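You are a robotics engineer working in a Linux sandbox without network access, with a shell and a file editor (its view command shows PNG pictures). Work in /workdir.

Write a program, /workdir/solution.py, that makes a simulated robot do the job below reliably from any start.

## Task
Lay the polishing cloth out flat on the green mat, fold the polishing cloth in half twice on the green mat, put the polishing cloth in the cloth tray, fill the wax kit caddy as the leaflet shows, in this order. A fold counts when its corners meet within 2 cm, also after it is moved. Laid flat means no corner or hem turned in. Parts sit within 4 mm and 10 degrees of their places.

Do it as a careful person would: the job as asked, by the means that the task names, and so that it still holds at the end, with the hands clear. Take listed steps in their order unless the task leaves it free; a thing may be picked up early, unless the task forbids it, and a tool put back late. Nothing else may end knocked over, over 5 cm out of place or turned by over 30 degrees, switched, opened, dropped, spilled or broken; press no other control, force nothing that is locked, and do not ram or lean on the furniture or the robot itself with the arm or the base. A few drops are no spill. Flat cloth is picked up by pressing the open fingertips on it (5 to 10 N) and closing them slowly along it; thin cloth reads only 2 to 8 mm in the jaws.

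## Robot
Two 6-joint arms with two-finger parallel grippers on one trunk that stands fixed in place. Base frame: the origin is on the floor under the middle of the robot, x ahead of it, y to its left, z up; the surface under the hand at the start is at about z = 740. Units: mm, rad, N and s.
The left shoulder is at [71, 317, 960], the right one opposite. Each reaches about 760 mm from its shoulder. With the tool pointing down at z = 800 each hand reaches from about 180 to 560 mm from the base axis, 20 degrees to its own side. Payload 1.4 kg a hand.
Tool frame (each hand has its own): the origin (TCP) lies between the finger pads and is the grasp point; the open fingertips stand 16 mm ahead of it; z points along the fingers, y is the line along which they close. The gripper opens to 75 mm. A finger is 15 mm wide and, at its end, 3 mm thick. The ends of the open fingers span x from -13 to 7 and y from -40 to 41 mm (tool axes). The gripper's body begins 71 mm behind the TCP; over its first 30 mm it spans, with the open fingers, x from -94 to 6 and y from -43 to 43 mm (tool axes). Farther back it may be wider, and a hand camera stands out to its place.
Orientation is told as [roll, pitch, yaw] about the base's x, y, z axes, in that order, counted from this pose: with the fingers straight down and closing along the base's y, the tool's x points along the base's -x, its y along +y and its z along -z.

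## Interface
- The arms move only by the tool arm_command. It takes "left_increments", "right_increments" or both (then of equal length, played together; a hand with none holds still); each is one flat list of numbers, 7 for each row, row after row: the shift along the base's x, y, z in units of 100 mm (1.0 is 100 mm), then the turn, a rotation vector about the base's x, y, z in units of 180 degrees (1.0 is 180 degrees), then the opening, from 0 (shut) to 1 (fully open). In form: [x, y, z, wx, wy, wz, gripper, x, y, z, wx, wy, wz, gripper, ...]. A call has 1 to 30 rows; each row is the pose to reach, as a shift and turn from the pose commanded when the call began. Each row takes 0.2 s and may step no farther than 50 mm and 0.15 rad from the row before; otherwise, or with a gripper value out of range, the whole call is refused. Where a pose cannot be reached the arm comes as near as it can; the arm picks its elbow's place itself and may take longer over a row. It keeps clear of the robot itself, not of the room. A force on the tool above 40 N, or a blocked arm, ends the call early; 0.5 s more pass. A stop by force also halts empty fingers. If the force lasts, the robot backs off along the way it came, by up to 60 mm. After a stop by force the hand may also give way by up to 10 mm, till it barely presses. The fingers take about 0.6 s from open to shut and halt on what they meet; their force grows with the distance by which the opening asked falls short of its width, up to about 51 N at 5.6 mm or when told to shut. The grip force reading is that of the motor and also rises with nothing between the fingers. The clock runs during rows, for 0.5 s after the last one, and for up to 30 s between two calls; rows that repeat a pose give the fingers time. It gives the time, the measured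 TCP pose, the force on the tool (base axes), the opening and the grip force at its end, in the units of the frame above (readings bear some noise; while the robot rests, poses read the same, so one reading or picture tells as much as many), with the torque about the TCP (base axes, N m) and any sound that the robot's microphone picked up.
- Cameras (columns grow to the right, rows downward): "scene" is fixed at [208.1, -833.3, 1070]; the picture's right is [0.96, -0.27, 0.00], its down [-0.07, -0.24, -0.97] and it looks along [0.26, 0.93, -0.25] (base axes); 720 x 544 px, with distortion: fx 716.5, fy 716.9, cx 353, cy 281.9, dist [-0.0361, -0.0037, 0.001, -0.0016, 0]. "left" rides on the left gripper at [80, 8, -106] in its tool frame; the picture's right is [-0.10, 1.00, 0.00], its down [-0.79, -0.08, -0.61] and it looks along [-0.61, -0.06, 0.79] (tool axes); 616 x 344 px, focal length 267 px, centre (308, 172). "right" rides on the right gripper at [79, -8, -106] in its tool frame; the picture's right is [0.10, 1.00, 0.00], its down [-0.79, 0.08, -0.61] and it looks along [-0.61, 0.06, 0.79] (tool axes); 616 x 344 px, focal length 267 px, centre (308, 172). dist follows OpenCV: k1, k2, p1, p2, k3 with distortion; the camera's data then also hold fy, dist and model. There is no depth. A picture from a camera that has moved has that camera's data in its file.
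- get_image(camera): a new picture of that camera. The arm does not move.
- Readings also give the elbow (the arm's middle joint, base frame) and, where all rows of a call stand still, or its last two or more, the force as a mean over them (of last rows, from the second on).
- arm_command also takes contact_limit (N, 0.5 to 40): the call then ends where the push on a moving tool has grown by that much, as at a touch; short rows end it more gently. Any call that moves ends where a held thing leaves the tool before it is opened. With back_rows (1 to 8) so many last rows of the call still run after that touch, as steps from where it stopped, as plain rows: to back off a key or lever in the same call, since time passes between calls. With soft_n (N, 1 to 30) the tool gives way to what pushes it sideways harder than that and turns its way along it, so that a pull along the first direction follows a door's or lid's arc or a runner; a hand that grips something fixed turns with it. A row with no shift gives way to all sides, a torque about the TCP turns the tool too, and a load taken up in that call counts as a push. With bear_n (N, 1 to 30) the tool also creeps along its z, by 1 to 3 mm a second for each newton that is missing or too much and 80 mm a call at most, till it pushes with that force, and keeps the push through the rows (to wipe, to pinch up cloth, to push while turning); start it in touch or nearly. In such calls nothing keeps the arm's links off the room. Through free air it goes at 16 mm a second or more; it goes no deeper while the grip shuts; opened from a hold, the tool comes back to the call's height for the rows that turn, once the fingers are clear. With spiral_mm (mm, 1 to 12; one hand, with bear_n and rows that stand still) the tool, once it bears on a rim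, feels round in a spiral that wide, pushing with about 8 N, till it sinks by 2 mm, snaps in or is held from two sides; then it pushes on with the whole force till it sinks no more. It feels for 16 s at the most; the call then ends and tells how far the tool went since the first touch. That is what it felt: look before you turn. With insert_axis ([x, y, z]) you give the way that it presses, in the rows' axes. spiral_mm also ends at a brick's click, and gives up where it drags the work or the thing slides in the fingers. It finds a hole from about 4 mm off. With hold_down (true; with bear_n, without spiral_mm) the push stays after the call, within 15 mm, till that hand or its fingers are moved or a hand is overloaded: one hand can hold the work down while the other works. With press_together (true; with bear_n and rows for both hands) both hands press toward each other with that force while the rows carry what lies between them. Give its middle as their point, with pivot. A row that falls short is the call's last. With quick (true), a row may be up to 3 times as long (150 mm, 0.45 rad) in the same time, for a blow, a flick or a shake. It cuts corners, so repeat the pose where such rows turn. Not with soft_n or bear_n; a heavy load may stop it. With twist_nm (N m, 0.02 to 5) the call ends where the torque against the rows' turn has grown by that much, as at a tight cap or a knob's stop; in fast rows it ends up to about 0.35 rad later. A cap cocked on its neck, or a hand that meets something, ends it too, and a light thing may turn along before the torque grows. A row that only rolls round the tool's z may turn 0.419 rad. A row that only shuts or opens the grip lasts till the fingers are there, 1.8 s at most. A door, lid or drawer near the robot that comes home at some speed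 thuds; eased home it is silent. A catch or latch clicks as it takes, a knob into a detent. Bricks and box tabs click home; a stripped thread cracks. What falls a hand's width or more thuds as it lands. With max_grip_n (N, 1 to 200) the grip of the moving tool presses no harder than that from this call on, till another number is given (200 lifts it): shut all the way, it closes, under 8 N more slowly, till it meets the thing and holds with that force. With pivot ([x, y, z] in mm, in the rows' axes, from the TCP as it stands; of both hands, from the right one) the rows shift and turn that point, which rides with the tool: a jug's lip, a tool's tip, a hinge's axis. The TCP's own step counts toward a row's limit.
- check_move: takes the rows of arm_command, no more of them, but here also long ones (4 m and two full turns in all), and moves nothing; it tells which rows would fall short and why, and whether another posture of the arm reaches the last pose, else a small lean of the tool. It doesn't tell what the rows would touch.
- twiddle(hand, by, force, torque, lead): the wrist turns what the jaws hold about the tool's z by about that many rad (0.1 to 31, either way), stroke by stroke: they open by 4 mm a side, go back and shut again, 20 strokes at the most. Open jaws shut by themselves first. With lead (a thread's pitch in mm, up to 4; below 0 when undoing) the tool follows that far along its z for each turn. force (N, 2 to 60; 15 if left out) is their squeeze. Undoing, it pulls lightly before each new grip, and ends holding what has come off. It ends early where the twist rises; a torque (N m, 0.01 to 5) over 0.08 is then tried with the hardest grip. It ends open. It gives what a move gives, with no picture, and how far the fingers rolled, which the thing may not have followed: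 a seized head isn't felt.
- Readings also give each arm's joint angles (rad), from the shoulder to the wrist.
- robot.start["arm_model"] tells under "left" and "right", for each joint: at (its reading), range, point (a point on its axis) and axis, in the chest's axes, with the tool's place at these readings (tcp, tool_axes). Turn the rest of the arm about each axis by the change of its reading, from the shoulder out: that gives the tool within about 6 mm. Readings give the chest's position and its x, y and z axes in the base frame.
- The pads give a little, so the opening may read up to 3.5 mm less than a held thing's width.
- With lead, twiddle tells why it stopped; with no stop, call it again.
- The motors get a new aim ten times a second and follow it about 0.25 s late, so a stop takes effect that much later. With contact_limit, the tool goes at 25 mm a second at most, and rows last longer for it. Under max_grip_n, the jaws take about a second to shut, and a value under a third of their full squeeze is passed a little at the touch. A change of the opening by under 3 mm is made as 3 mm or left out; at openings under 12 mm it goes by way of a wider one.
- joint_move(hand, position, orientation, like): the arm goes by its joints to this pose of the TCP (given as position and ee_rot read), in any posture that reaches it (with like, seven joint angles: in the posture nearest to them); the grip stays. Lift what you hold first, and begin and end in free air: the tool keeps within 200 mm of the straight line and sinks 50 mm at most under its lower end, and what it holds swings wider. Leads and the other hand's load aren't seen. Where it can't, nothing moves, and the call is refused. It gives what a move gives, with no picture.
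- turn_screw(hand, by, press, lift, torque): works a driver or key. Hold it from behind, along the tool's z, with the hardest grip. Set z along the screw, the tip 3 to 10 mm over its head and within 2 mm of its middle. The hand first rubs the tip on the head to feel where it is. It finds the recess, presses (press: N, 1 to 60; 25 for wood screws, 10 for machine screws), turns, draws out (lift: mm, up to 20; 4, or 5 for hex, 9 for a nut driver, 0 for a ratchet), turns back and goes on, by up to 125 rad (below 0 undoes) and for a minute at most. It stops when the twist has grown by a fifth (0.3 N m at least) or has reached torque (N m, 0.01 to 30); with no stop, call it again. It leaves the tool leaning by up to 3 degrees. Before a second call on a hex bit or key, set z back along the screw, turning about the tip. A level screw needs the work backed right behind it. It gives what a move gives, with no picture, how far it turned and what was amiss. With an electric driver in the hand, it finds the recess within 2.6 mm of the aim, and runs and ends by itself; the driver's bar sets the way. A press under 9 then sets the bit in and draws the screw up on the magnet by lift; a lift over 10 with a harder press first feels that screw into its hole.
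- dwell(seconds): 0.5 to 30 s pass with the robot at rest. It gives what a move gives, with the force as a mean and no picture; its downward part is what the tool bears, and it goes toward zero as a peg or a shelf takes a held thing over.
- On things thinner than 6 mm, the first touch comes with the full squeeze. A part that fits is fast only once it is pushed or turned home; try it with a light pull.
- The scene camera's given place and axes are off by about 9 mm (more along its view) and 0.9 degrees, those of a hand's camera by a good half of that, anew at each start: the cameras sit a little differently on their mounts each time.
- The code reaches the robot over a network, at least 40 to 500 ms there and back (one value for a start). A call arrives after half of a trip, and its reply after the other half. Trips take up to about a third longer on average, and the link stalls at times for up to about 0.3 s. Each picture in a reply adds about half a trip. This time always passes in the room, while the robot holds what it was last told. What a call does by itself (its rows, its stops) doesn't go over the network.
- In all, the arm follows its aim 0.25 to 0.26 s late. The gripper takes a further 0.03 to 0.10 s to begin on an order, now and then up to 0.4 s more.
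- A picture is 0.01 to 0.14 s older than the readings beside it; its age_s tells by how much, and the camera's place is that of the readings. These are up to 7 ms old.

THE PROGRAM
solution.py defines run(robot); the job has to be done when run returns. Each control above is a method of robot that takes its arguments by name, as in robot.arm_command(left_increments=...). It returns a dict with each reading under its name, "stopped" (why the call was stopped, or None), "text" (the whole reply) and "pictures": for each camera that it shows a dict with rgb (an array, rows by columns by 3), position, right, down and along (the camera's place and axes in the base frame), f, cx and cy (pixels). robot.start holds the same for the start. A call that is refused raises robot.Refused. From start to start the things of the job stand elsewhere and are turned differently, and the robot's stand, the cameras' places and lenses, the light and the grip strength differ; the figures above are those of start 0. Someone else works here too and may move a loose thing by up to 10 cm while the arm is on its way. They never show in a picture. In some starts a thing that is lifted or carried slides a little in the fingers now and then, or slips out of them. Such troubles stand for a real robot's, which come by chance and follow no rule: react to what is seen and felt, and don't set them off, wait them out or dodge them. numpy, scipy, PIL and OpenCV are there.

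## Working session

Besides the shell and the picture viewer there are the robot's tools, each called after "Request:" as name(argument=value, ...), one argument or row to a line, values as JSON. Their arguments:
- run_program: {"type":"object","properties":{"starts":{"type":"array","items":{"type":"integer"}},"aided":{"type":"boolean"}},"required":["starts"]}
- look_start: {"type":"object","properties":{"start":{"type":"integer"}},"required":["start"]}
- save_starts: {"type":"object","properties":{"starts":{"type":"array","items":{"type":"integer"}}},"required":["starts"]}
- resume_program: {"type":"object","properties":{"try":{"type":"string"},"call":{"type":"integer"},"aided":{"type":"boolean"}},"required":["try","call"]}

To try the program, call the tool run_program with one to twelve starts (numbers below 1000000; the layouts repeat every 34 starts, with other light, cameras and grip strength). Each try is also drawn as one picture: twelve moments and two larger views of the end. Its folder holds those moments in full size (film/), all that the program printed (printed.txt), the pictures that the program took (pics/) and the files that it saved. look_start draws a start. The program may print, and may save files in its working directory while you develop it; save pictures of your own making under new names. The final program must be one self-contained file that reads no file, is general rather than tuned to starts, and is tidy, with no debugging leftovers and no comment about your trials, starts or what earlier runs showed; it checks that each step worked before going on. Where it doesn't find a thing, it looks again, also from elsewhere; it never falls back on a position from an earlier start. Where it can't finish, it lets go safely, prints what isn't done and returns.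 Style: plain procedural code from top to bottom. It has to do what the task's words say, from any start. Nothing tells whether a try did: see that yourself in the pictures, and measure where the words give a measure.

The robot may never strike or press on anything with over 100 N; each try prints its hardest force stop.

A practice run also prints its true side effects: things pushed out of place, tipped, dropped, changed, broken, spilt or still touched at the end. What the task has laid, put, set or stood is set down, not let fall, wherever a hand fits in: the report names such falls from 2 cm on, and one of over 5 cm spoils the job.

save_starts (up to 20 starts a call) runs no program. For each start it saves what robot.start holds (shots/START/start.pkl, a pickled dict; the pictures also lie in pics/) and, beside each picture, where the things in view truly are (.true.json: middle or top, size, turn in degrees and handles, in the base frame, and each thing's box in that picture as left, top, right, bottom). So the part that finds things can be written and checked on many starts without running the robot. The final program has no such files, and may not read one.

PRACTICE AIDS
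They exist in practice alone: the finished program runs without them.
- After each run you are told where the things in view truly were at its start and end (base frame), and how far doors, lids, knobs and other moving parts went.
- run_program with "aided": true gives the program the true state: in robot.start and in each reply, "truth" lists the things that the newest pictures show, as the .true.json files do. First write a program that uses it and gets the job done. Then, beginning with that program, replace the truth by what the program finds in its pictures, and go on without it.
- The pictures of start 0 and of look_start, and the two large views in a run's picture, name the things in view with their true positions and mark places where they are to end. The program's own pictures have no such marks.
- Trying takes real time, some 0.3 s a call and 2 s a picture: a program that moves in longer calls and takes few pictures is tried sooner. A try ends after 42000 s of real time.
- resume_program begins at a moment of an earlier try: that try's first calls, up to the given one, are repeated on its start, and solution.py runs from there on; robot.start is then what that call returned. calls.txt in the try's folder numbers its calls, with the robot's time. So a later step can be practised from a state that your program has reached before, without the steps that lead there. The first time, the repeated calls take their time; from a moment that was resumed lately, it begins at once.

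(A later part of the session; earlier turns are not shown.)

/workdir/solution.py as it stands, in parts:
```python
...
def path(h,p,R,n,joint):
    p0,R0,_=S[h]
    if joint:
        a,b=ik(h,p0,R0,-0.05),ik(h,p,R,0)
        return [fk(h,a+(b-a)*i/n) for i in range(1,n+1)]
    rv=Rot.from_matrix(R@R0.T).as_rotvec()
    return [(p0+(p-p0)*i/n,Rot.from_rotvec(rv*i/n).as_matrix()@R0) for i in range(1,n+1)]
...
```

View /workdir/view/m.png

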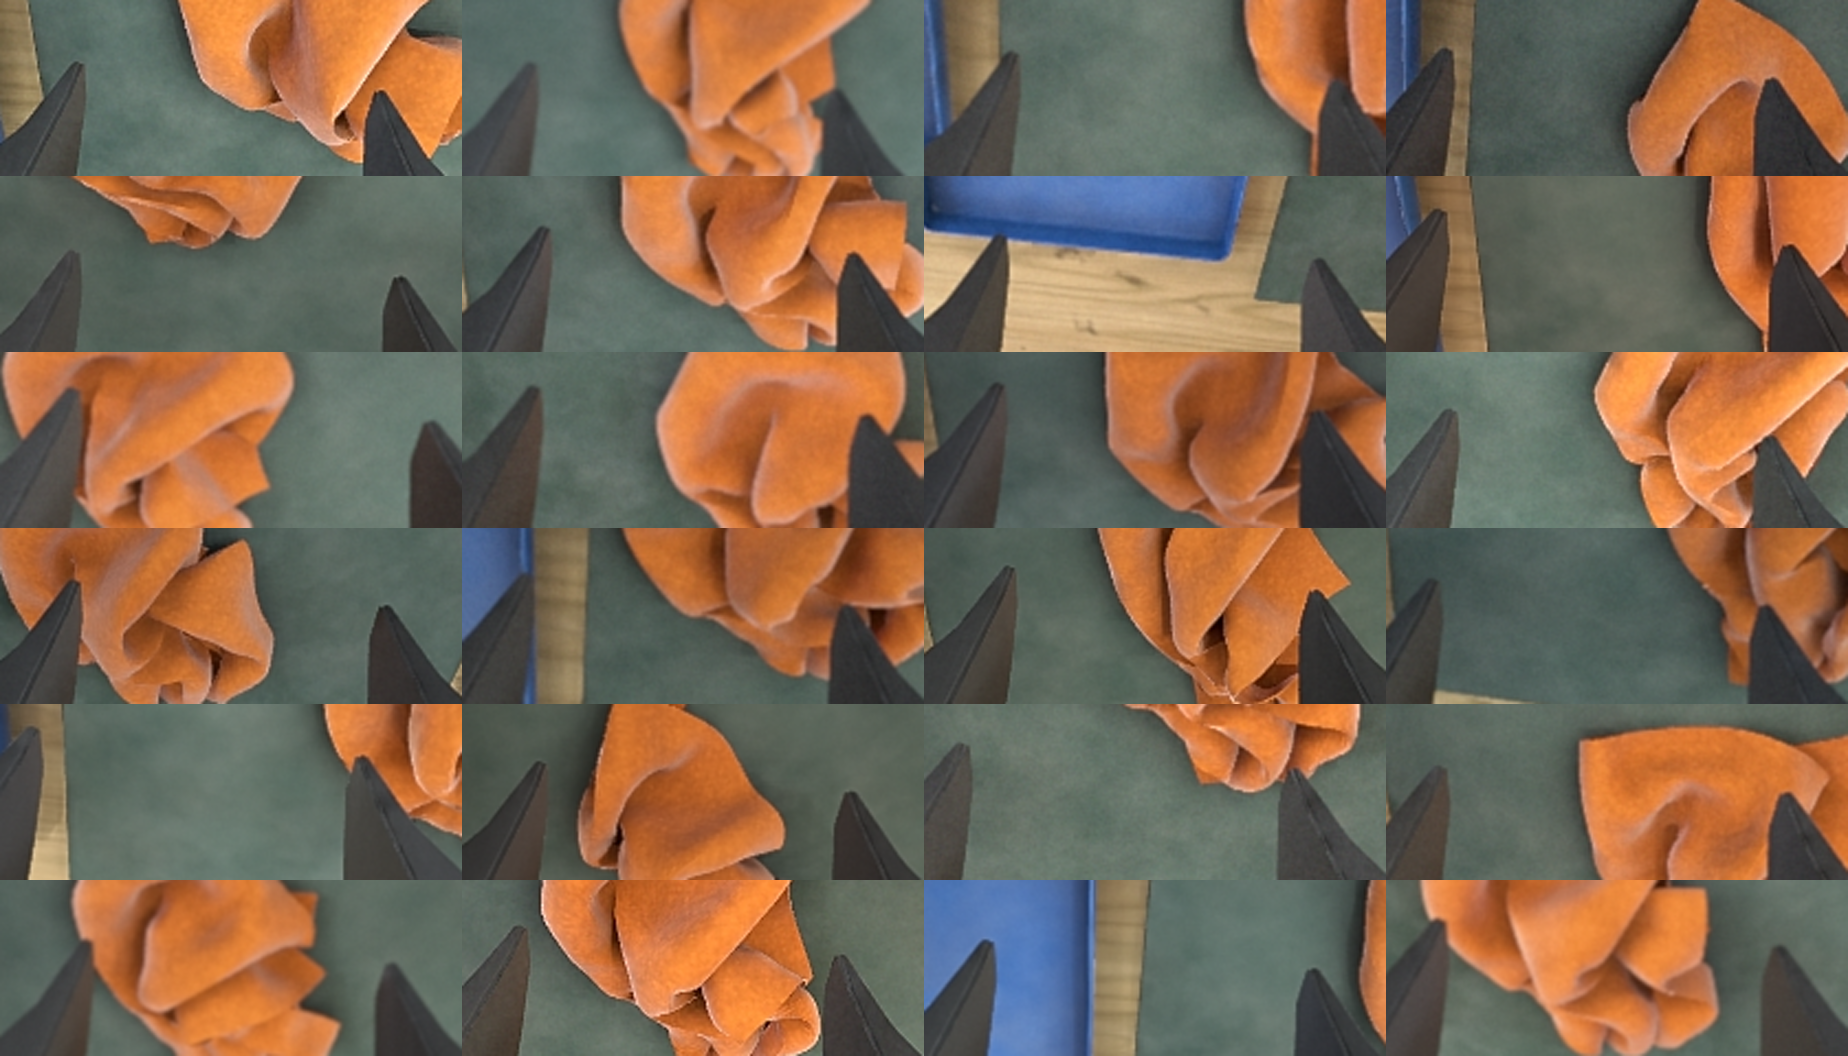

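```bash
mkdir -p /workdir/src && cd /workdir && cat > src/p1_model.py <<'E'
"""Spread, fold and stow the polishing cloth, then fill the wax kit caddy.

Lengths are in mm and angles in rad, in the base frame. Poses are true poses: the errors of
the arms and of the hand cameras are estimated from the mat, the caddy and the fingertips.
"""
import itertools
import pickle, time  #DEV

import cv2
import numpy as np
from scipy.ndimage import map_coordinates
from scipy.optimize import least_squares
from scipy.spatial.transform import Rotation

DEG = np.pi / 180
UP = np.array([0.0, 0.0, 1.0])
HANDS = ("left", "right")
OTHER = {"left": "right", "right": "left"}

# The robot.
SHOULDER = {"left": np.array([60.0, 300.0, 960.0]), "right": np.array([60.0, -300.0, 960.0])}
UPPER_ARM, FOREARM, FOREARM_BEND = 264.0, np.hypot(245, 60), np.arctan2(60, 245)
WRIST_TO_TCP = np.array([44.0, 0.0, 166.3])
TOOL_DOWN = np.diag([-1.0, 1.0, -1.0])
JOINT_LOW = np.array([-2.5, -1.536, 0.035, -1.536, -1.536, -2.059])
JOINT_HIGH = np.array([2.5, 2.059, 3.054, 1.536, 1.536, 2.059])
LINK_MASS = np.array([0.15, 1.47, 0.98, 0.47, 0.4, 0.7])
FRICTION_LAG = np.array([0.22, 0.42, 0.55, 0.40, 0.45, 0.40]) * DEG
GEAR_PLAY = np.array([0.15, 0.04, 0.02, 0.02, 0.07, 0.05]) * DEG
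FULL_OPENING = 75.0
TIP_AHEAD = 16.0

# Errors of one arm: joint offsets, sag per N m, play under gravity, shift and lean of its
# foot, shift and turn of its camera. Both arms, the mat and the caddy share one estimate.
OFFSET, SAG, PLAY = slice(0, 6), slice(6, 12), slice(12, 18)
SHIFT, LEAN, CAMERA_SHIFT, CAMERA_TURN = slice(18, 21), slice(21, 24), slice(24, 27), slice(27, 30)
ERROR_MEAN = np.r_[np.zeros(6), np.array([0, .03, .1, .2, 0, 0, 0, 0, 0, .1, .1, .35]) * DEG, np.zeros(12)]
ERROR_SPREAD = np.r_[np.array([.7, 1, 1.5, 2, 2, 2.5, 0, .1, .15, .4, .3, 0, 0, .05, .08, .2, .15, .3]) * DEG,
                     7, 3, 3, .3 * DEG, .6 * DEG, 0, 3.5, 3.5, 3.5, np.full(3, .45 * DEG)]
SLOTS = {"left": slice(0, 30), "right": slice(30, 60), "mat": slice(60, 63), "caddy": slice(63, 66)}

# The things of the job.
TABLE_Z, MAT_Z = 740.0, 743.0
MAT_HALF = np.array([180.0, 210.0])

state = {}


class GiveUp(Exception):
    """The job cannot be carried on."""


def log(*words):  #DEV
    with np.printoptions(precision=1, suppress=True, linewidth=200), open("log.txt", "a") as f:  #DEV
        print("%6.1f %5d" % (state["reading"]["time_s"], time.time() - state["t0"]), *words, file=f)  #DEV


# ---------------------------------------------------------------- geometry

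def turn(axis, angle):
    """Rotation matrices about the x (0), y (1) or z (2) axis."""
    angle = np.asarray(angle, float)
    matrix = np.zeros(angle.shape + (3, 3))
    i, j = (axis + 1) % 3, (axis + 2) % 3
    matrix[..., axis, axis] = 1
    matrix[..., i, i] = matrix[..., j, j] = np.cos(angle)
    matrix[..., j, i] = np.sin(angle)
    matrix[..., i, j] = -np.sin(angle)
    return matrix


def spun(vector):
    return Rotation.from_rotvec(vector).as_matrix()


def turn_between(first, second):
    return Rotation.from_matrix(second @ first.T).as_rotvec()


def apply(matrix, vector):
    return np.einsum("...ij,...j->...i", matrix, vector)


def length(vector):
    return np.linalg.norm(vector, axis=-1)


def unit(vector):
    vector = np.asarray(vector, float)
    return vector / (length(vector)[..., None] + 1e-9)


def bearing(vector):
    return np.arctan2(vector[..., 1], vector[..., 0])


def wrapped(angle):
    return (angle + np.pi) % (2 * np.pi) - np.pi


def across(vector):
    return np.stack([-vector[..., 1], vector[..., 0]], -1)


def at_height(xy, z):
    xy = np.asarray(xy, float)[..., :2]
    return np.concatenate([xy, np.broadcast_to(np.asarray(z, float)[..., None], xy.shape[:-1] + (1,))], -1)


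def combinations(*choices):
    """One flat array for each argument, together holding every combination."""
    return [grid.ravel() for grid in np.meshgrid(*choices, indexing="ij")]


def tool_turn(yaw, tilt=0.0, side=0.0, spin=0.0):
    """Tool axes: fingers down and facing yaw, then tilted forward, to the side, and spun."""
    return turn(2, yaw) @ turn(1, -np.asarray(tilt)) @ turn(0, side) @ turn(2, spin) @ TOOL_DOWN


# ---------------------------------------------------------------- arm model

def chain(hand, q):
    """Joint places, joint axes, TCP and tool axes of a flawless arm."""
    frame = turn(2, q[..., 0])
    place = SHOULDER[hand] + np.zeros(q.shape[:-1] + (3,))
    places, axes = [place], [frame[..., 2]]
    steps = (((20, 0, 0), 1, 0), ((0, 0, UPPER_ARM), 1, np.pi / 2), ((245, 0, 60), 1, np.pi / 2),
             ((0, 0, -74), 0, 0), ((0, 0, 0), 2, 0))
    for joint, (link, axis, zero) in enumerate(steps, 1):
        place = place + frame @ np.array(link, float)
        frame = frame @ turn(axis, q[..., joint] - zero)
        places.append(place)
        axes.append(frame[..., axis])
    frame = frame @ TOOL_DOWN
    return np.stack(places, -2), np.stack(axes, -2), place + frame @ WRIST_TO_TCP, frame


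def solve_chain(hand, position, axes):
    """Joint angles of a flawless arm; not a number where the pose is too far."""
    wrist = position - axes @ WRIST_TO_TCP - SHOULDER[hand]
    heading = bearing(wrist)
    rest = turn(2, -heading) @ axes @ TOOL_DOWN
    pitch = np.arctan2(rest[..., 0, 2], rest[..., 2, 2])
    out = length(wrist[..., :2]) - 20 + 74 * np.sin(pitch)
    up = wrist[..., 2] + 74 * np.cos(pitch)
    span = np.hypot(out, up)
    with np.errstate(invalid="ignore"):
        shoulder = np.arctan2(out, up) - np.arccos((UPPER_ARM ** 2 + span ** 2 - FOREARM ** 2) / (2 * UPPER_ARM * span))
        elbow = np.arccos((span ** 2 - UPPER_ARM ** 2 - FOREARM ** 2) / (2 * UPPER_ARM * FOREARM)) + FOREARM_BEND
    return np.stack([heading, shoulder, elbow, pitch - shoulder - elbow + np.pi,
                     -np.arcsin(np.clip(rest[..., 1, 2], -1, 1)), np.arctan2(rest[..., 1, 0], rest[..., 1, 1])], -1)


def gravity_torque(hand, q):
    places, axes, _, tool = chain(hand, q)
    centres = (places + np.concatenate([places[..., 1:, :], places[..., 5:, :]], -2)) / 2
    centres[..., 5, :] += tool @ np.array([5.0, 0.0, 70.0])
    weight = 9.81e-3 * LINK_MASS[:, None]
    moment = np.flip(np.cumsum(np.flip(weight * centres, -2), -2), -2) - np.cumsum(weight[::-1], 0)[::-1] * places
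    return np.sum(np.cross(UP, moment) * axes, -1)


def errors_of(name):
    return state["estimate"][SLOTS[name]]


def joint_error(hand, q):
    errors, torque = errors_of(hand), gravity_torque(hand, q)
    return errors[OFFSET] + errors[SAG] * torque + errors[PLAY] * np.tanh(torque / 0.05)


def true_pose(hand, q, sense=0.0):
    """Where the tool is when the motors read q; sense is the way that each joint last went."""
    errors = errors_of(hand)
    _, _, position, axes = chain(hand, q + joint_error(hand, q) - GEAR_PLAY * sense)
    lean = spun(errors[LEAN])
    return SHOULDER[hand] + errors[SHIFT] + (position - SHOULDER[hand]) @ lean.T, lean @ axes


def motor_angles(hand, position, axes):
    errors = errors_of(hand)
    lean = spun(errors[LEAN])
    q = solve_chain(hand, SHOULDER[hand] + (position - SHOULDER[hand] - errors[SHIFT]) @ lean, lean.T @ axes)
    return q - joint_error(hand, q - errors[OFFSET])


def slack(q):
    """How far the joints are from their ends and the arm from being stretched; below 0 is out of reach."""
    ends = np.minimum(q - JOINT_LOW, JOINT_HIGH - q).min(-1) - 0.035
    return np.nan_to_num(np.minimum(ends, (q[..., 2] - FOREARM_BEND - 0.3) / 2), nan=-1.0)


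def camera_pose(hand, position, axes):
    errors, (place, turned) = errors_of(hand), state["mount"][hand]
    return position + axes @ (place + errors[CAMERA_SHIFT]), axes @ spun(errors[CAMERA_TURN]) @ turned


def read_angles(hand):
    angles, sign = state["reading"][hand + "_joint angles"], 1 if hand == "left" else -1
    return np.array([-sign * angles[0], angles[1], angles[3], angles[4], sign * (angles[5] - np.pi / 2), sign * angles[6]])


def read_sense(hand):
    return np.tanh((state["aim"][hand] - read_angles(hand)) / 0.004)


def tool_pose(hand):
    return true_pose(hand, read_angles(hand), read_sense(hand))


def jaw_width(hand):
    return state["reading"][hand + "_grip_width"]


def wake(robot):
    """Take over the start readings; nothing is known yet of the room."""
    state.clear()
    state.update(robot=robot, reading=robot.start, aim={}, goal={}, sense={}, grip={}, mount={}, lens={},
                 parts={}, fixtures={}, pictures=[], brightest={})
    state["t0"] = time.time()  #DEV
    state["estimate"] = np.r_[ERROR_MEAN, ERROR_MEAN, np.zeros(6)]
    state["doubt"] = np.diag(np.r_[ERROR_SPREAD, ERROR_SPREAD, np.zeros(6)] ** 2)
    for hand in HANDS:
        q, picture = read_angles(hand), robot.start["pictures"][hand]
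        _, _, position, axes = chain(hand, q)
        state["aim"][hand], state["goal"][hand], state["sense"][hand] = q, q, np.zeros(6)
        state["grip"][hand] = jaw_width(hand)
        state["mount"][hand] = (axes.T @ (picture["position"] - position), axes.T @ given_axes(picture))
        state["lens"][hand] = (picture["f"], np.array([picture["cx"], picture["cy"]]), picture["rgb"].shape[1::-1])


def given_axes(picture):
    return Rotation.from_matrix(np.array([picture["right"], picture["down"], picture["along"]]).T).as_matrix()


E
cat > src/p2_motion.py <<'E'
# ---------------------------------------------------------------- clearance

def hand_points(opening):
    """Points on the fingers, the gripper's body and the camera's stick, in the tool frame."""
    points = []
    for z, back, thick in ((15, -6, 3), (2, -16, 6), (-12, -25, 9), (-26, -36, 12), (-40, -49, 16), (-52, -66, 19), (-63, -94, 22)):
        for x, side in itertools.product(np.linspace(6, back, 2 + (6 - back) // 22), (-1, 1)):
            points += [(x, side * opening / 2, z), (x, side * (opening / 2 + thick * (1 - (6 - x) / 170)), z)]
    points += itertools.product((-94, -69, -44, -19, 6), (-47, -24, 0, 24, 47), (-71, -98))
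    points += [(x, 0, -112) for x in (20, 40, 60)]
    points += itertools.product((70, 102), (-19, 19), (-98, -128))
    return np.array(points, float)


def arm_balls(hand, q):
    """Centres and radii of balls that cover the wrist and the two long links."""
    places, _, position, axes = chain(hand, q + errors_of(hand)[OFFSET])
    shoulder, elbow, knuckle, wrist = (places[..., k, :] for k in (1, 2, 3, 4))
    centres = [wrist + axes[..., 2] * 40, wrist, (wrist + knuckle) / 2, knuckle]
    centres += [elbow + (knuckle - elbow) * k / 4 for k in range(4)] + [(shoulder + elbow) / 2]
    return np.stack(centres, -2) + errors_of(hand)[SHIFT], np.array([36, 52, 52, 42, 45, 40, 40, 40, 45.0])


def box_distance(points, box):
    centre, axes, half = box
    beyond = np.abs((points - centre) @ axes) - half
    return length(np.maximum(beyond, 0)) + np.minimum(beyond.max(-1), 0)


def post_distance(points, xy, radius, top):
    out, up = length(points[..., :2] - xy) - radius, points[..., 2] - top
    return np.hypot(np.maximum(out, 0), np.maximum(up, 0)) + np.minimum(np.maximum(out, up), 0)


def room_distance(points, ignore=()):
    """Distance from points to the nearest thing that stands on the table or belongs to the robot's trunk."""
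    nearest = box_distance(points, (np.array([-20.0, 0, 875]), np.eye(3), np.array([150.0, 400, 45])))
    nearest = np.minimum(nearest, post_distance(points, np.array([-40.0, 0]), 60, 1700))
    for name, box in state["fixtures"].items():
        if name not in ignore:
            nearest = np.minimum(nearest, box_distance(points, box))
    for name, part in state["parts"].items():
        if name not in ignore:
            for radius, height in part["shape"]:
                nearest = np.minimum(nearest, post_distance(points, part["xy"], radius, part["foot"] + height))
    return nearest


def clearance(hand, q, opening, ignore=(), other=None):
    """Least gap between an arm at q and the room or the other arm; the fingertips may touch the table."""
    position, axes = true_pose(hand, q)
    model = hand_points(opening)
    points = position[..., None, :] + model @ np.swapaxes(axes, -1, -2)
    centres, radii = arm_balls(hand, q)
    gap = np.minimum(room_distance(points, ignore).min(-1), (room_distance(centres[..., :8, :], ignore) - radii[:8]).min(-1))
    gap = np.minimum(gap, points[..., model[:, 2] < -30, 2].min(-1) - TABLE_Z)
    if "arm" not in ignore:
        other = state["goal"][OTHER[hand]] if other is None else other
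        gap = np.minimum(gap, arms_gap(hand, q, other))
    return np.nan_to_num(gap, nan=-99.0)


def arms_gap(hand, q, other):
    balls = []
    for name, angles in ((hand, q), (OTHER[hand], other)):
        centres, radii = arm_balls(name, angles)
        position, axes = true_pose(name, angles)
        extra = np.array([[-44, 0, -75], [-5, 0, -45], [0, 0, -5], [84, 0, -112], [40, 0, -112.0]])
        balls.append((np.concatenate([centres, position[..., None, :] + extra @ np.swapaxes(axes, -1, -2)], -2),
                      np.r_[radii, 68, 52, 30, 24, 15]))
    (mine, my_radii), (theirs, their_radii) = balls
    return (length(mine[..., :, None, :] - theirs[..., None, :, :]) - my_radii[:, None] - their_radii).min((-1, -2))


# ---------------------------------------------------------------- motion

def goal_pose(hand):
    return true_pose(hand, state["goal"][hand])


def straight(first, second, count):
    """Poses on the line from one pose to another, without the first."""
    share = np.arange(1, count + 1)[:, None] / count
    return first[0] + share * (second[0] - first[0]), spun(share * turn_between(first[1], second[1])) @ first[1]


def line_rows(hand, start, position, axes, step):
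    first = true_pose(hand, start)
    count = max(length(position - first[0]) / step, length(turn_between(first[1], axes)) / min(0.12, step / 120))
    return motor_angles(hand, *straight(first, (position, axes), int(np.ceil(count + 1e-6))))


def joint_rows(hand, start, end, step):
    fine = start + np.linspace(0, 1, 41)[:, None] * (end - start)
    _, _, positions, axes = chain(hand, fine)
    turns = Rotation.from_matrix(axes[1:] @ np.swapaxes(axes[:-1], 1, 2)).magnitude()
    effort = np.r_[0, np.cumsum(np.maximum(length(np.diff(positions, axis=0)) / step, turns / 0.12) + 1e-9)]
    share = np.interp(np.linspace(0, effort[-1], int(np.ceil(effort[-1])) + 1)[1:], effort, np.linspace(0, 1, 41))
    return start + share[:, None] * (end - start)


def play(paths, grips=None, rest=0, **options):
    """Run rows of motor angles, for one hand or both. Tells whether all of them were carried out."""
    grips = grips or {}
    count = max([len(rows) for rows in paths.values()] + [np.size(grip) for grip in grips.values()])
    tracks = {}
    for hand in set(paths) | set(grips):
        rows = np.reshape(paths.get(hand, state["goal"][hand]), (-1, 6))
        if np.isnan(rows).any():
            raise GiveUp("a pose is out of reach")
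        rows = rows[np.minimum(np.arange(count + rest), len(rows) - 1)]
        grip = np.atleast_1d(grips.get(hand, state["grip"][hand]))
        tracks[hand] = rows, grip[np.minimum(np.arange(count + rest), len(grip) - 1)]
    for begin in range(0, count + rest, 30):
        increments = {}
        for hand, (rows, grip) in tracks.items():
            increments[hand + "_increments"] = rows_to_increments(hand, rows[begin:begin + 30], grip[begin:begin + 30], hand in paths)
        reading = state["reading"] = state["robot"].arm_command(**increments, **options)
        for hand in tracks:  #DEV
            log(" ", hand, len(increments[hand + "_increments"]) // 7, "rows to", goal_pose(hand)[0], "off", tool_pose(hand)[0] - goal_pose(hand)[0], "F", reading[hand + "_force"], "w", jaw_width(hand), reading["stopped"] or "", [v for k, v in reading.items() if "out of reach" in k or "sound" in k or "heard" in k] or "")  #DEV
        if reading["stopped"] or any("out of reach" in key for key in reading):
            for hand in tracks:
                state["goal"][hand] = state["aim"][hand] = read_angles(hand)
                state["sense"][hand] = np.zeros(6)
            return False
    return True


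def rows_to_increments(hand, rows, grips, moving):
    """The rows of one call; each joint is led by as much as friction holds it back."""
    _, _, origin, origin_axes = chain(hand, state["aim"][hand])
    numbers = []
    for q, grip in zip(rows, grips):
        if moving and np.any(q != state["goal"][hand]):
            state["sense"][hand] = np.clip(state["sense"][hand] + (q - state["goal"][hand]) / 0.003, -1, 1)
            state["goal"][hand], state["aim"][hand] = q, q + FRICTION_LAG * state["sense"][hand]
        _, _, position, axes = chain(hand, state["aim"][hand])
        numbers += [*((position - origin) / 100), *(turn_between(origin_axes, axes) / np.pi), np.clip(grip / FULL_OPENING, 0, 1)]
    state["grip"][hand] = grips[-1]
    return [float(number) for number in numbers]


def slide(hand, position, axes=None, step=25.0, grip=None, **options):
    """Move the tool on a straight line."""
    axes = goal_pose(hand)[1] if axes is None else axes
    rows = line_rows(hand, state["goal"][hand], np.asarray(position, float), axes, step)
    return play({hand: rows}, None if grip is None else {hand: grip}, **options)


def settle(hands, within=1.5, tries=2):
    """Push the joints that friction has left short of their goal."""
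    for _ in range(tries):
        increments = {}
        for hand in hands:
            if length(tool_pose(hand)[0] - goal_pose(hand)[0]) > within:
                q, aim = read_angles(hand), state["aim"][hand]
                missing = state["goal"][hand] + GEAR_PLAY * read_sense(hand) - q
                way = np.sign(missing)
                pushed = q + missing + way * np.maximum(FRICTION_LAG * 0.8, way * (aim - q))
                pushed = np.where(np.abs(missing) > 0.1 * DEG, pushed, aim)
                pushed = state["goal"][hand] + np.clip(pushed - state["goal"][hand], -2 * DEG, 2 * DEG)
                _, _, origin, origin_axes = chain(hand, aim)
                _, _, position, axes = chain(hand, pushed)
                row = [*((position - origin) / 100), *(turn_between(origin_axes, axes) / np.pi), state["grip"][hand] / FULL_OPENING]
                increments[hand + "_increments"] = [float(number) for number in row]
                state["aim"][hand] = pushed
        if not increments:
            return
        state["reading"] = state["robot"].arm_command(**increments)
        log("  settle", [tool_pose(hand)[0] - goal_pose(hand)[0] for hand in hands])  #DEV


def raised(hand, q, rise):
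    """The posture that holds the tool higher, tilted outward as far as the wrist needs; or None."""
    position, axes = true_pose(hand, q)
    outward = np.array([np.cos(q[0]), np.sin(q[0]), 0.0])
    tilt, back = combinations(np.arange(0, 70, 6) * DEG, np.array([0.0, 25, 50, -25]))
    options = motor_angles(hand, position + rise * UP - back[:, None] * outward, spun(tilt[:, None] * np.cross(outward, UP)) @ axes)
    cost = np.where(slack(options) > 0.01, tilt + np.abs(back) / 60, np.inf)
    return options[np.argmin(cost)] if np.isfinite(cost.min()) else None


def route(hand, end, opening, ignore=(), step=42.0, load=None):
    """Rows to a posture that keep clear of the room: direct if possible, else over the top."""
    start = state["goal"][hand]

    def gaps(rows):
        gap = clearance(hand, rows, opening, ignore)
        position, axes = true_pose(hand, rows)
        gap = np.minimum(gap, position[:, 2] - MAT_Z)
        if load is not None:
            points = position[:, None] + load @ np.swapaxes(axes, 1, 2)
            gap = np.minimum(gap, np.minimum(room_distance(points, ignore), points[..., 2] - TABLE_Z).min(-1))
        return gap

    first, last = gaps(np.array([start, end]))
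    best, best_score = None, -np.inf
    for rise_start, rise_end in sorted(itertools.product((0, 50, 110, 180), repeat=2), key=sum):
        stops = [start, raised(hand, start, rise_start) if rise_start else start, raised(hand, end, rise_end) if rise_end else end, end]
        if any(stop is None for stop in stops):
            continue
        legs = [(a, b) for a, b in zip(stops, stops[1:]) if a is not b]
        fine = np.vstack([joint_rows(hand, a, b, 14.0) for a, b in legs])
        way = np.cumsum(length(np.diff(true_pose(hand, np.vstack([start, fine]))[0], axis=0)))
        wanted = np.minimum(25, np.minimum(first - 2 + 0.2 * way, last - 2 + 0.2 * (way[-1] - way)))
        score = (gaps(fine) - wanted).min()
        if score > best_score:
            best, best_score = legs, score
        if score >= 0:
            break
    if best_score < -15:
        return None
    return np.vstack([joint_rows(hand, a, b, step) for a, b in best])


def travel(hand, end, grip=None, ignore=(), step=42.0, load=None):
    """Go to a posture through free air."""
    opening = state["grip"][hand] if grip is None else grip
    rows = route(hand, end, max(opening, jaw_width(hand)), ignore, step, load)
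    if rows is None:
        park(OTHER[hand])
        rows = route(hand, end, max(opening, jaw_width(hand)), ignore, step, load)
    if rows is None:
        raise GiveUp("there is no free way for the %s arm" % hand)
    return play({hand: rows}, {hand: opening})


def park(hand):
    """Fold an arm away, high up on its own side."""
    sign = 1 if hand == "left" else -1
    q = np.array([sign * 0.75, -0.15, 1.65, 1.35, 0.0, 0.0])
    if np.abs(state["goal"][hand] - q).max() > 0.05:
        rows = route(hand, q, jaw_width(hand))
        if rows is not None:
            play({hand: rows})


E
cat > src/p3_sight.py <<'E'
# ---------------------------------------------------------------- cameras and calibration

def project(view, points):
    local = (points - view["place"]) @ view["axes"]
    return local[..., :2] / np.maximum(local[..., 2:], 1e-3) * view["f"] + view["centre"]


def rays(view, pixels):
    flat = (np.asarray(pixels, float) - view["centre"]) / view["f"]
    return at_height(flat, 1.0) @ view["axes"].T


def on_plane(view, pixels, z):
    ray = rays(view, pixels)
    return view["place"] + ray * ((z - view["place"][2]) / np.minimum(ray[..., 2], -1e-3))[..., None]


def sample(image, pixels):
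    """Colours or values of a picture at any array of pixels."""
    flat = np.asarray(pixels, np.float32).reshape(-1, 2)
    padded = np.resize(flat, (-(-len(flat) // 1000), 1000, 2))
    values = cv2.remap(image, padded, None, cv2.INTER_LINEAR, borderMode=cv2.BORDER_REPLICATE)
    return values.reshape((-1,) + image.shape[2:])[:len(flat)].reshape(pixels.shape[:-1] + image.shape[2:])


def free_pixels(hand, opening):
    """The part of a hand's picture that its own gripper does not hide."""
    f, centre, size = state["lens"][hand]
    place, axes = camera_pose(hand, np.zeros(3), np.eye(3))
    view = {"place": place, "axes": axes, "f": f, "centre": centre}
    points = hand_points(opening)
    points = points[points[:, 0] < 10]
    mask = np.ones(size[::-1], np.uint8)
    finger = points[:, 2] > -70
    for part in (finger & (np.arange(len(points)) // 2 % 2 == 0), finger & (np.arange(len(points)) // 2 % 2 == 1), ~finger):
        cv2.fillConvexPoly(mask, cv2.convexHull(project(view, points[part]).round().astype(np.int32)), 0)
    rail = project(view, np.array([[8, -60, -62], [8, 60, -62], [8, 60, -100], [8, -60, -100.0]]))
    cv2.fillConvexPoly(mask, rail.round().astype(np.int32), 0)
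    return cv2.erode(mask, np.ones((7, 7), np.uint8))


def sees(view, points):
    """Whether points fall on the free part of a picture."""
    pixels = project(view, points)
    inside = np.all((pixels > 2) & (pixels < np.array(view["free"].shape[::-1]) - 3), -1)
    return inside & (sample(view["free"], np.clip(pixels, -9, 9999)) > 0)


def look(hand):
    """A new picture with the best known pose of its camera."""
    picture = state["robot"].get_image(camera=hand)["pictures"][hand]
    place, turned = state["mount"][hand]
    axes = given_axes(picture) @ turned.T
    q = solve_chain(hand, picture["position"] - axes @ place, axes)
    view = {"hand": hand, "rgb": picture["rgb"], "q": read_angles(hand) if np.isnan(q).any() else q,
            "sense": read_sense(hand), "opening": jaw_width(hand), "f": picture["f"],
            "centre": np.array([picture["cx"], picture["cy"]])}
    place_view(view)
    state["pictures"].append(view)
    if view["opening"] > FULL_OPENING - 1:
        state["brightest"][hand] = np.maximum(state["brightest"].get(hand, 0), view["rgb"].max(2))
    view["number"] = len(state["pictures"])  #DEV
    log("  picture", view["number"], hand)  #DEV
    return view


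def place_view(view):
    view["place"], view["axes"] = camera_pose(view["hand"], *true_pose(view["hand"], view["q"], view["sense"]))
    view["free"] = free_pixels(view["hand"], view["opening"])
    view["soft"] = cv2.GaussianBlur(view["rgb"].astype(np.float32), (0, 0), 0.8) + 4


def camera_slopes(view, target):
    """How the camera shifts and turns, relative to the target, with each number of the estimate."""
    hand = view["hand"]
    places, axes, _, tool = chain(hand, view["q"] + joint_error(hand, view["q"]))
    torque = gravity_torque(hand, view["q"])
    joints = np.vstack([np.cross(axes, view["place"] - places).T, axes.T])
    own = np.zeros((6, 30))
    own[:, OFFSET], own[:, SAG], own[:, PLAY] = joints, joints * torque, joints * np.tanh(torque / 0.05)
    own[:3, SHIFT], own[:3, CAMERA_SHIFT], own[3:, CAMERA_TURN] = np.eye(3), tool, tool
    own[:, LEAN] = np.vstack([np.cross(np.eye(3), view["place"] - SHOULDER[hand]).T, np.eye(3)])
    slopes = np.zeros((6, len(state["estimate"])))
    slopes[:, SLOTS[hand]] = own
    swing = np.cross(UP, view["place"] - at_height(errors_of(target), 0))
    slopes[:, SLOTS[target]] = -np.array([[1, 0, 0, 0, 0, 0], [0, 1, 0, 0, 0, 0], [*swing, *UP]]).T
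    return slopes


def learn(slopes, miss, noise):
    """Kalman update of the estimate."""
    gain = state["doubt"] @ slopes.T @ np.linalg.inv(slopes @ state["doubt"] @ slopes.T + noise)
    state["estimate"] = state["estimate"] + gain @ miss
    state["doubt"] = state["doubt"] - gain @ slopes @ state["doubt"]


def register(view, target, misfit, gates):
    """Fit a picture's camera to the edges of the mat or the caddy, and learn from the correction.

    misfit(view) gives each edge point's distance, in pixels, from the target's nearest edge.
    """
    slopes = camera_slopes(view, target)
    jitter = np.diag(np.r_[np.full(3, 0.7), np.full(3, 0.15 * DEG)] ** 2)
    root = np.linalg.cholesky(slopes @ state["doubt"] @ slopes.T + jitter)

    def moved(numbers):
        change = root @ numbers
        return dict(view, place=view["place"] + change[:3], axes=spun(change[3:]) @ view["axes"])

    numbers = np.zeros(6)
    for gate in gates:
        near = np.abs(misfit(moved(numbers))) < gate
        if near.sum() < 40:
            return False
        weight = min(1.0, np.sqrt(60 / near.sum())) / max(0.4, gate / 8)

        def residuals(numbers):
            miss = np.clip(misfit(moved(numbers))[near], -2 * gate, 2 * gate)
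            return np.r_[weight * miss / np.sqrt(1 + (3 * miss / gate) ** 2) ** 0.5, numbers]

        fit = least_squares(residuals, numbers, method="lm", max_nfev=80)
        numbers = fit.x
    log("   ", target, "points", near.sum(), "of", len(near), "rms %.2f" % np.std(misfit(moved(numbers))[near]), "surprise %.1f" % length(numbers), "shift", (root @ numbers)[:3], "turn", (root @ numbers)[3:] / DEG)  #DEV
    if length(numbers) > 9:
        return False
    seen = fit.jac[:-6] @ np.linalg.inv(root)
    basis, triangle = np.linalg.qr(seen)
    before = errors_of(target).copy()
    learn(triangle @ slopes, triangle @ root @ numbers - basis.T @ fit.fun[:-6], triangle @ jitter @ triangle.T + np.eye(6))
    fitted, after = moved(numbers), errors_of(target)
    swing = turn(2, after[2] - before[2])
    view["place"] = at_height(after, 0) + swing @ (fitted["place"] - at_height(before, 0))
    view["axes"] = swing @ fitted["axes"]
    return True


def place_target(target, pose, spread):
    """Start the estimate of the mat's or the caddy's place and turn afresh."""
    slot = SLOTS[target]
    state["estimate"][slot] = pose
    state["doubt"][slot, :] = state["doubt"][:, slot] = 0
    state["doubt"][slot, slot] = np.diag(np.square(spread))


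def to_local(target, points):
    x, y, yaw = errors_of(target)
    return (points[..., :2] - (x, y)) @ turn(2, yaw)[:2, :2]


def from_local(target, points):
    x, y, yaw = errors_of(target)
    return np.asarray(points, float) @ turn(2, yaw)[:2, :2].T + (x, y)


def learn_fingertips(hand):
    """Tie the camera to the fingers: they are what stays dark in all pictures of the open hand."""
    f, centre, _ = state["lens"][hand]
    image = cv2.GaussianBlur(state["brightest"][hand].astype(np.float32), (0, 0), 0.6)
    tips = np.array([[5.5, side * (FULL_OPENING / 2 + 1.5), TIP_AHEAD] for side in (-1, 1)])

    def expected(change):
        state["estimate"][SLOTS[hand]][24:30] += change
        place, axes = camera_pose(hand, np.zeros(3), np.eye(3))
        state["estimate"][SLOTS[hand]][24:30] -= change
        return project({"place": place, "axes": axes, "f": f, "centre": centre}, tips).ravel()

    found = []
    for column, row in expected(np.zeros(6)).reshape(2, 2).astype(int):
        patch = cv2.resize(image[row - 25:row + 45, column - 30:column + 30], None, fx=4, fy=4, interpolation=cv2.INTER_LINEAR)
        dark, bright = np.percentile(patch[-60:], 15), np.percentile(patch[:60], 15)
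        _, labels, stats, _ = cv2.connectedComponentsWithStats((patch < dark + 0.45 * (bright - dark)).astype(np.uint8))
        if bright < dark + 45 or len(stats) < 2:
            return False
        rows, columns = np.nonzero(labels == 1 + np.argmax(stats[1:, 4]))
        top = rows < rows.min() + 8
        found += [column - 30 + (columns[top].mean() + 0.5) / 4 - 0.5, row - 25 + (rows.min() + 0.5) / 4 - 0.5]
    miss = np.array(found) - expected(np.zeros(6))
    slopes = np.zeros((4, len(state["estimate"])))
    slopes[:, SLOTS[hand]][:, 24:30] = np.array([(expected(change) - expected(-change)) / 2e-3 for change in np.eye(6) * 1e-3]).T
    log("  fingertips", hand, np.array(found), "miss", miss)  #DEV
    if abs(miss[0] - miss[2]) > 16 or abs(miss[1] - miss[3]) > 6:
        return False
    learn(slopes, miss, np.eye(4) * 0.7 ** 2)
    return True


def viewpoint(hand, points, wish, opening=0.0, ignore=(), steady=25.0):
    """A posture whose camera is near the wished place and shows the points."""
    tilt, side, spin, dx, dy, dz = combinations(np.array([-20, -8, 4, 16, 30, 45]) * DEG, np.arange(-30, 31, 15) * DEG,
                                                np.arange(-100, 101, 25) * DEG, [0, -45, -100, -170], [0, -50, 50], [0, -45, 45])
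    outward = unit(at_height(wish - SHOULDER[hand], 0))
    places = wish + dx[:, None] * outward + dy[:, None] * np.cross(UP, outward) + dz[:, None] * UP
    axes = tool_turn(bearing(places - SHOULDER[hand]), tilt, side, spin)
    offset, camera_axes = camera_pose(hand, np.zeros(3), axes)
    f, centre, size = state["lens"][hand]
    local = (points - places[:, None]) @ camera_axes
    pixels = np.clip(local[..., :2] / np.maximum(local[..., 2:], 1e-3) * f + centre, -1, size) + 1
    room = cv2.distanceTransform(np.pad(free_pixels(hand, opening), 1), cv2.DIST_L2, 3)
    shown = np.minimum(room[pixels[..., 1].astype(int), pixels[..., 0].astype(int)], 12).mean(1) / 12
    cost = 900 * (1 - shown) + length(places - wish)
    order = np.argsort(cost)[:3000]
    q = motor_angles(hand, (places - offset)[order], axes[order])
    cost = cost[order] + steady * np.abs(q - state["goal"][hand]).max(1)
    usable = np.nonzero(slack(q) > 0.01)[0]
    usable = usable[np.argsort(cost[usable])]
    for begin in range(0, len(usable), 60):
        batch = usable[begin:begin + 60]
        clear = (clearance(hand, q[batch], opening, tuple(ignore) + ("arm",)) > 25) & (true_pose(hand, q[batch])[0][:, 2] > state.get("floor", 800))
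        if clear.any():
            return q[batch[np.argmax(clear)]]
    return None


def look_from(hand, points, wish, opening=0.0):
    q = viewpoint(hand, points, np.asarray(wish, float), opening)
    if q is not None:
        travel(hand, q, opening)
    return look(hand)


# ---------------------------------------------------------------- the mat

def mat_mask(soft):
    red, green, blue = np.moveaxis(soft, -1, 0)
    return (green > red * 1.04) & (green > blue * 0.98) & (green > 35) & (green < 180) & (green < red * 1.7)


def mat_points():
    corners = np.array([[1, 1], [0, 1], [-1, 1], [-1, 0], [-1, -1], [0, -1], [1, -1], [1, 0], [0, 0]])
    return at_height(from_local("mat", corners * MAT_HALF), MAT_Z)


def mat_edge_pixels(view):
    """Pixels where the mat borders on the wood, with the direction toward the wood."""
    mask = cv2.morphologyEx(mat_mask(view["soft"]).astype(np.uint8), cv2.MORPH_OPEN, np.ones((3, 3)))
    outlines = [c[:, 0] for c in cv2.findContours(mask, cv2.RETR_EXTERNAL, cv2.CHAIN_APPROX_NONE)[0] if cv2.contourArea(c) > 400]
    pixels = np.vstack(outlines + [np.zeros((1, 2), int)])[::2].astype(float)
    blurred = cv2.GaussianBlur(mask.astype(np.float32), (0, 0), 2.5)
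    outward = -unit(sample(np.dstack([cv2.Sobel(blurred, cv2.CV_32F, 1, 0), cv2.Sobel(blurred, cv2.CV_32F, 0, 1)]), pixels))
    steps = np.arange(-3, 6.01, 0.25)
    profile = sample(view["soft"], pixels[:, None] + steps[:, None] * outward[:, None])
    red, green, blue = profile[:, -3:].mean(1).T
    wood = (red > green * 1.03) & (red < green * 1.42) & (green > blue * 1.15) & (red > profile[:, 0, 0] * 1.4)
    wood &= np.all((pixels > 6) & (pixels < np.array(mask.shape[::-1]) - 7), 1)
    rise = np.diff(profile[..., 0] + profile[..., 1], axis=1)
    weight = np.maximum(rise - 0.5 * rise.max(1, keepdims=True), 0)
    return (pixels + (weight @ (steps[1:] - 0.125) / (weight.sum(1) + 1e-9))[:, None] * outward)[wood], outward[wood]


def register_on_mat(view, gates=(8, 3, 1.5)):
    pixels, outward = mat_edge_pixels(view)
    flat = at_height((pixels - view["centre"]) / view["f"], 1.0)
    corners = mat_points()[[0, 2, 4, 6, 0]]
    middle = mat_points()[8]

    def misfit(view):
        starts, ends = corners[:-1].copy(), corners[1:].copy()
        facing = np.sum((view["place"] - starts) * ((starts + ends) / 2 - middle), 1) > 0
        starts[facing, 2] = ends[facing, 2] = TABLE_Z
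        lines = np.cross(starts - view["place"], ends - view["place"]) @ view["axes"]
        lines /= length(lines[:, :2])[:, None]
        distance = flat @ lines.T * view["f"] + 1000 * (outward @ lines[:, :2].T < 0.9)
        return distance[np.arange(len(flat)), np.argmin(np.abs(distance), 1)]

    return register(view, "mat", misfit, gates)


def table_grid(low, high, cell):
    x, y = np.meshgrid(np.arange(low[0], high[0], cell), np.arange(low[1], high[1], cell))
    return np.stack([x, y], -1)


def locate_mat(views):
    """Best place and turn of the mat's rectangle over the green that the pictures show, and its share seen."""
    cell = 8.0
    grid = table_grid((-100, -1000), (1100, 1000), cell)
    votes = np.zeros(grid.shape[:2], np.float32)
    for view in views:
        points = at_height(grid, MAT_Z)
        colours = sample(view["soft"], np.clip(project(view, points), -9, 9999))
        wood = (colours[..., 0] > colours[..., 1] * 1.03) & (colours[..., 0] < colours[..., 1] * 1.42) & (colours[..., 1] > colours[..., 2] * 1.15)
        votes += sees(view, points) * (mat_mask(colours) * 1.0 - wood + 0.7 * cloth_mask(colours))
    votes = np.clip(votes, -1, 1)
    best = (-np.inf, None)
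    for yaw in np.arange(-45, 45, 3) * DEG:
        local = table_grid((-280, -280), (281, 281), cell) @ turn(2, yaw)[:2, :2]
        kernel = np.all(np.abs(local) < MAT_HALF, -1).astype(np.float32)
        score = cv2.filter2D(votes, -1, kernel / kernel.sum(), borderType=cv2.BORDER_CONSTANT)
        best = max(best, (float(score.max()), (*grid.reshape(-1, 2)[score.argmax()], yaw)))
    return np.array(best[1]), best[0]


def cloth_mask(soft):
    red, green, blue = np.moveaxis(soft, -1, 0)
    return (red > green * 1.42) & (green > blue * 0.95) & (red > 60) & (red < green * 3.2)


def calibrate():
    """Find the mat and learn the errors of both arms from pictures of it."""
    state["floor"] = 930.0
    views = [look(hand) for hand in HANDS]
    for hand, x, y in (("right", 420, -150), ("left", 420, 150), ("right", 420, -500), ("left", 420, 500)):
        pose, share = locate_mat(views)
        log("mat", pose[:2], pose[2] / DEG, "share %.2f" % share)  #DEV
        if share > 0.6:
            break
        spot = np.array([x, y, MAT_Z])
        views.append(look_from(hand, spot + 150 * np.array([[1, 1, 0], [1, -1, 0], [-1, 1, 0], [-1, -1, 0]]), spot + (-170, 0, 420), FULL_OPENING))
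    else:
        pose, share = locate_mat(views)
        if share < 0.4:
            raise GiveUp("the green mat was not found")
    place_target("mat", pose, (25, 25, 4 * DEG))
    for hand in sorted(HANDS, key=lambda name: length(SHOULDER[name][:2] - pose[:2])):
        sign = 1 if hand == "left" else -1
        if arms_gap(hand, state["goal"][hand], state["goal"][OTHER[hand]]) < 400:
            park(OTHER[hand])
        fitted, tips = 0, False
        for number, offset in enumerate(((-230, 60, 400), (-60, 200, 360), (-120, -120, 330), (-200, 160, 300), (-40, 40, 420),
                                         (-150, 250, 420), (-250, -60, 330), (-100, 100, 300))):
            view = look_from(hand, mat_points(), mat_points()[8] + np.array(offset) * (1, sign, 1), FULL_OPENING)
            fitted += register_on_mat(view, (8, 3, 1.5) if fitted > 1 else (50, 25, 10, 4, 1.5))
            tips = tips or (number >= 2 and learn_fingertips(hand))
            if fitted >= 4 and tips:
                break
        else:
            raise GiveUp("the %s camera could not be calibrated on the mat" % hand)
    log("mat", errors_of("mat")[:2], errors_of("mat")[2] / DEG)  #DEV


E
cat > src/x_dev.py <<'E'
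def dump(name="views"):
    keep = [{k: v for k, v in view.items() if k not in ("soft",)} for view in state["pictures"]]
    pickle.dump({"views": keep, **{k: v for k, v in state.items() if k not in ("robot", "pictures", "reading")}, "reading": {k: v for k, v in state["reading"].items() if k != "pictures"}}, open(name + ".pkl", "wb"))


def truth(name, cam="scene"):
    r = state["robot"].get_image(camera=cam)
    for t in r["truth"]:
        if t["name"] == name:
            return t


E
cat > dev/build.py <<'E'
import sys,re
# usage: build.py out part1 part2 ... [--final]
args=[a for a in sys.argv[1:] if not a.startswith('--')]
text=''.join(open(f).read() for f in args[1:])
if '--final' in sys.argv:
    text=''.join(l for l in text.splitlines(True) if not l.rstrip().endswith('#DEV'))
    text=re.sub(r'\n{4,}','\n\n\n',text)
open(args[0],'w').write(text)
E
cat > dev/e3.py <<'E'
def run(robot):
    wake(robot)
    try:
        calibrate()
        log("truth", truth("green mat"))
        for h in HANDS:
            for k in range(2):
                v = look_from(h, mat_points(), mat_points()[8] + np.array([(-100, 0, 380), (-150, 150 if h == "left" else -150, 330)][k]))
                register_on_mat(v)
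            park(h)
    finally:
        dump()
E
python3 dev/build.py solution.py src/p1_model.py src/p2_motion.py src/p3_sight.py src/x_dev.py dev/e3.py
cat > dev/t1.py <<'E'
import sys,os,pickle; sys.path.insert(0,'/workdir'); os.chdir('/tmp')
from solution import *
class R: pass
for s in range(0,34):
    r=R(); r.start=pickle.load(open(f'/workdir/shots/{s}/start.pkl','rb')); r.get_image=lambda camera: r.start
    state['robot']=r; wake(r); t=time.time()
    views=[look(h) for h in HANDS]; pose,share=locate_mat(views); place_target('mat',pose,(25,25,.07)); t1=time.time()-t
    state['floor']=930; t=time.time(); q=viewpoint('right',mat_points(),mat_points()[8]+(-230,-60,400),75); t2=time.time()-t; t=time.time(); rows=route('right',q,75); 
    print(s,pose.round(2),round(share,2),'%.2f %.2f %.2f'%(t1,t2,time.time()-t),None if rows is None else len(rows),camera_pose('right',*true_pose('right',q))[0].round())
cv2.imwrite('/workdir/view/m.png',np.vstack([views[k]['rgb'][:,:,::-1]//(2-views[k]['free'][...,None]) for k in (0,1)]))
E
python3 dev/t1.py
```

```text
0 [436.  88.   0.] 0.65 0.14 0.03 0.01 3 [ 160.   48. 1143.]
1 [ 4.76e+02 -2.00e+02  5.00e-02] 0.63 0.13 0.03 0.01 17 [ 246. -260. 1188.]
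2 [ 3.48e+02  1.68e+02 -5.00e-02] 0.68 0.13 0.03 0.01 5 [  62.   70. 1143.]
3 [ 4.52e+02  1.84e+02 -1.00e-01] 0.73 0.13 0.03 0.01 5 [ 186.   31. 1143.]
4 [ 3.4e+02 -8.8e+01 -5.0e-02] 0.62 0.13 0.03 0.01 4 [ 110. -148. 1143.]
5 [ 3.48e+02  8.80e+01 -1.60e-01] 0.58 0.12 0.03 0.01 5 [ 110.  -16. 1098.]
6 [ 3.08e+02  1.60e+01 -5.00e-02] 0.59 0.13 0.03 0.01 9 [  21. -140. 1143.]
7 [428. 160.   0.] 0.55 0.13 0.03 0.01 4 [ 151.  116. 1098.]
8 [ 4.76e+02 -8.00e+01 -5.00e-02] 0.63 0.13 0.03 0.01 6 [ 117. -251. 1143.]
9 [ 4.2e+02 -8.0e+00 -5.0e-02] 0.81 0.13 0.03 0.01 3 [ 146.  -44. 1143.]
10 [4.12e+02 5.60e+01 1.00e-01] 0.64 0.13 0.03 0.01 4 [ 136.   15. 1143.]
11 [ 3.48e+02  8.00e+01 -1.00e-01] 0.61 0.13 0.03 0.01 3 [ 110.  -24. 1143.]
12 [ 4.36e+02 -1.52e+02 -5.00e-02] 0.7 0.13 0.03 0.01 3 [  95. -221. 1098.]
13 [404. 160.   0.] 0.81 0.13 0.03 0.01 4 [ 114.   70. 1143.]
14 [ 4.76e+02 -7.20e+01  5.00e-02] 0.54 0.13 0.03 0.01 3 [ 138. -162. 1143.]
15 [ 3.24e+02  9.60e+01 -5.00e-02] 0.73 0.13 0.03 0.01 4 [  89.   -9. 1143.]
16 [3.24e+02 8.80e+01 5.00e-02] 0.75 0.13 0.03 0.01 4 [ 144.   23. 1143.]
17 [436.  -8.   0.] 0.64 0.13 0.03 0.01 3 [ 110. -126. 1098.]
18 [ 3.72e+02  0.00e+00 -5.00e-02] 0.81 0.13 0.03 0.01 4 [ 142.  -60. 1143.]
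19 [436.  96.   0.] 0.75 0.13 0.03 0.01 3 [ 160.   56. 1143.]
20 [ 4.92e+02 -1.04e+02 -5.00e-02] 0.64 0.13 0.03 0.01 6 [ 207. -261. 1098.]
21 [ 4.92e+02 -9.60e+01 -5.00e-02] 0.72 0.13 0.03 0.01 5 [ 152. -173. 1143.]
22 [420. 232.   0.] 0.62 0.13 0.03 0.01 4 [ 115.   89. 1143.]
23 [ 3.88e+02 -1.60e+01  5.00e-02] 0.8 0.13 0.03 0.01 3 [  94.  -97. 1143.]
24 [ 4.20e+02  1.28e+02 -5.00e-02] 0.61 0.13 0.03 0.01 4 [ 110.  -10. 1188.]
25 [ 4.36e+02  1.36e+02 -5.00e-02] 0.6 0.13 0.03 0.01 5 [ 170.  -17. 1143.]
26 [ 4.28e+02 -4.80e+01  5.00e-02] 0.63 0.13 0.03 0.01 4 [  99. -160. 1098.]
27 [4.68e+02 0.00e+00 5.00e-02] 0.6 0.13 0.03 0.01 4 [ 211.  -96. 1098.]
28 [ 460. -168.    0.] 0.83 0.13 0.03 0.01 6 [  73. -294. 1098.]
29 [ 484. -104.    0.] 0.62 0.13 0.03 0.01 3 [ 143. -180. 1143.]
30 [ 4.76e+02 -8.80e+01  5.00e-02] 0.6 0.13 0.03 0.01 10 [ 246. -148. 1188.]
31 [ 3.88e+02 -8.00e+00  5.00e-02] 0.77 0.13 0.03 0.01 3 [  94.  -90. 1143.]
32 [ 3.88e+02 -9.60e+01  5.00e-02] 0.73 0.13 0.03 0.01 6 [ 174. -221. 1143.]
33 [ 3.48e+02 -8.00e+01  5.00e-02] 0.6 0.13 0.03 0.01 4 [ 118. -140. 1143.]
```

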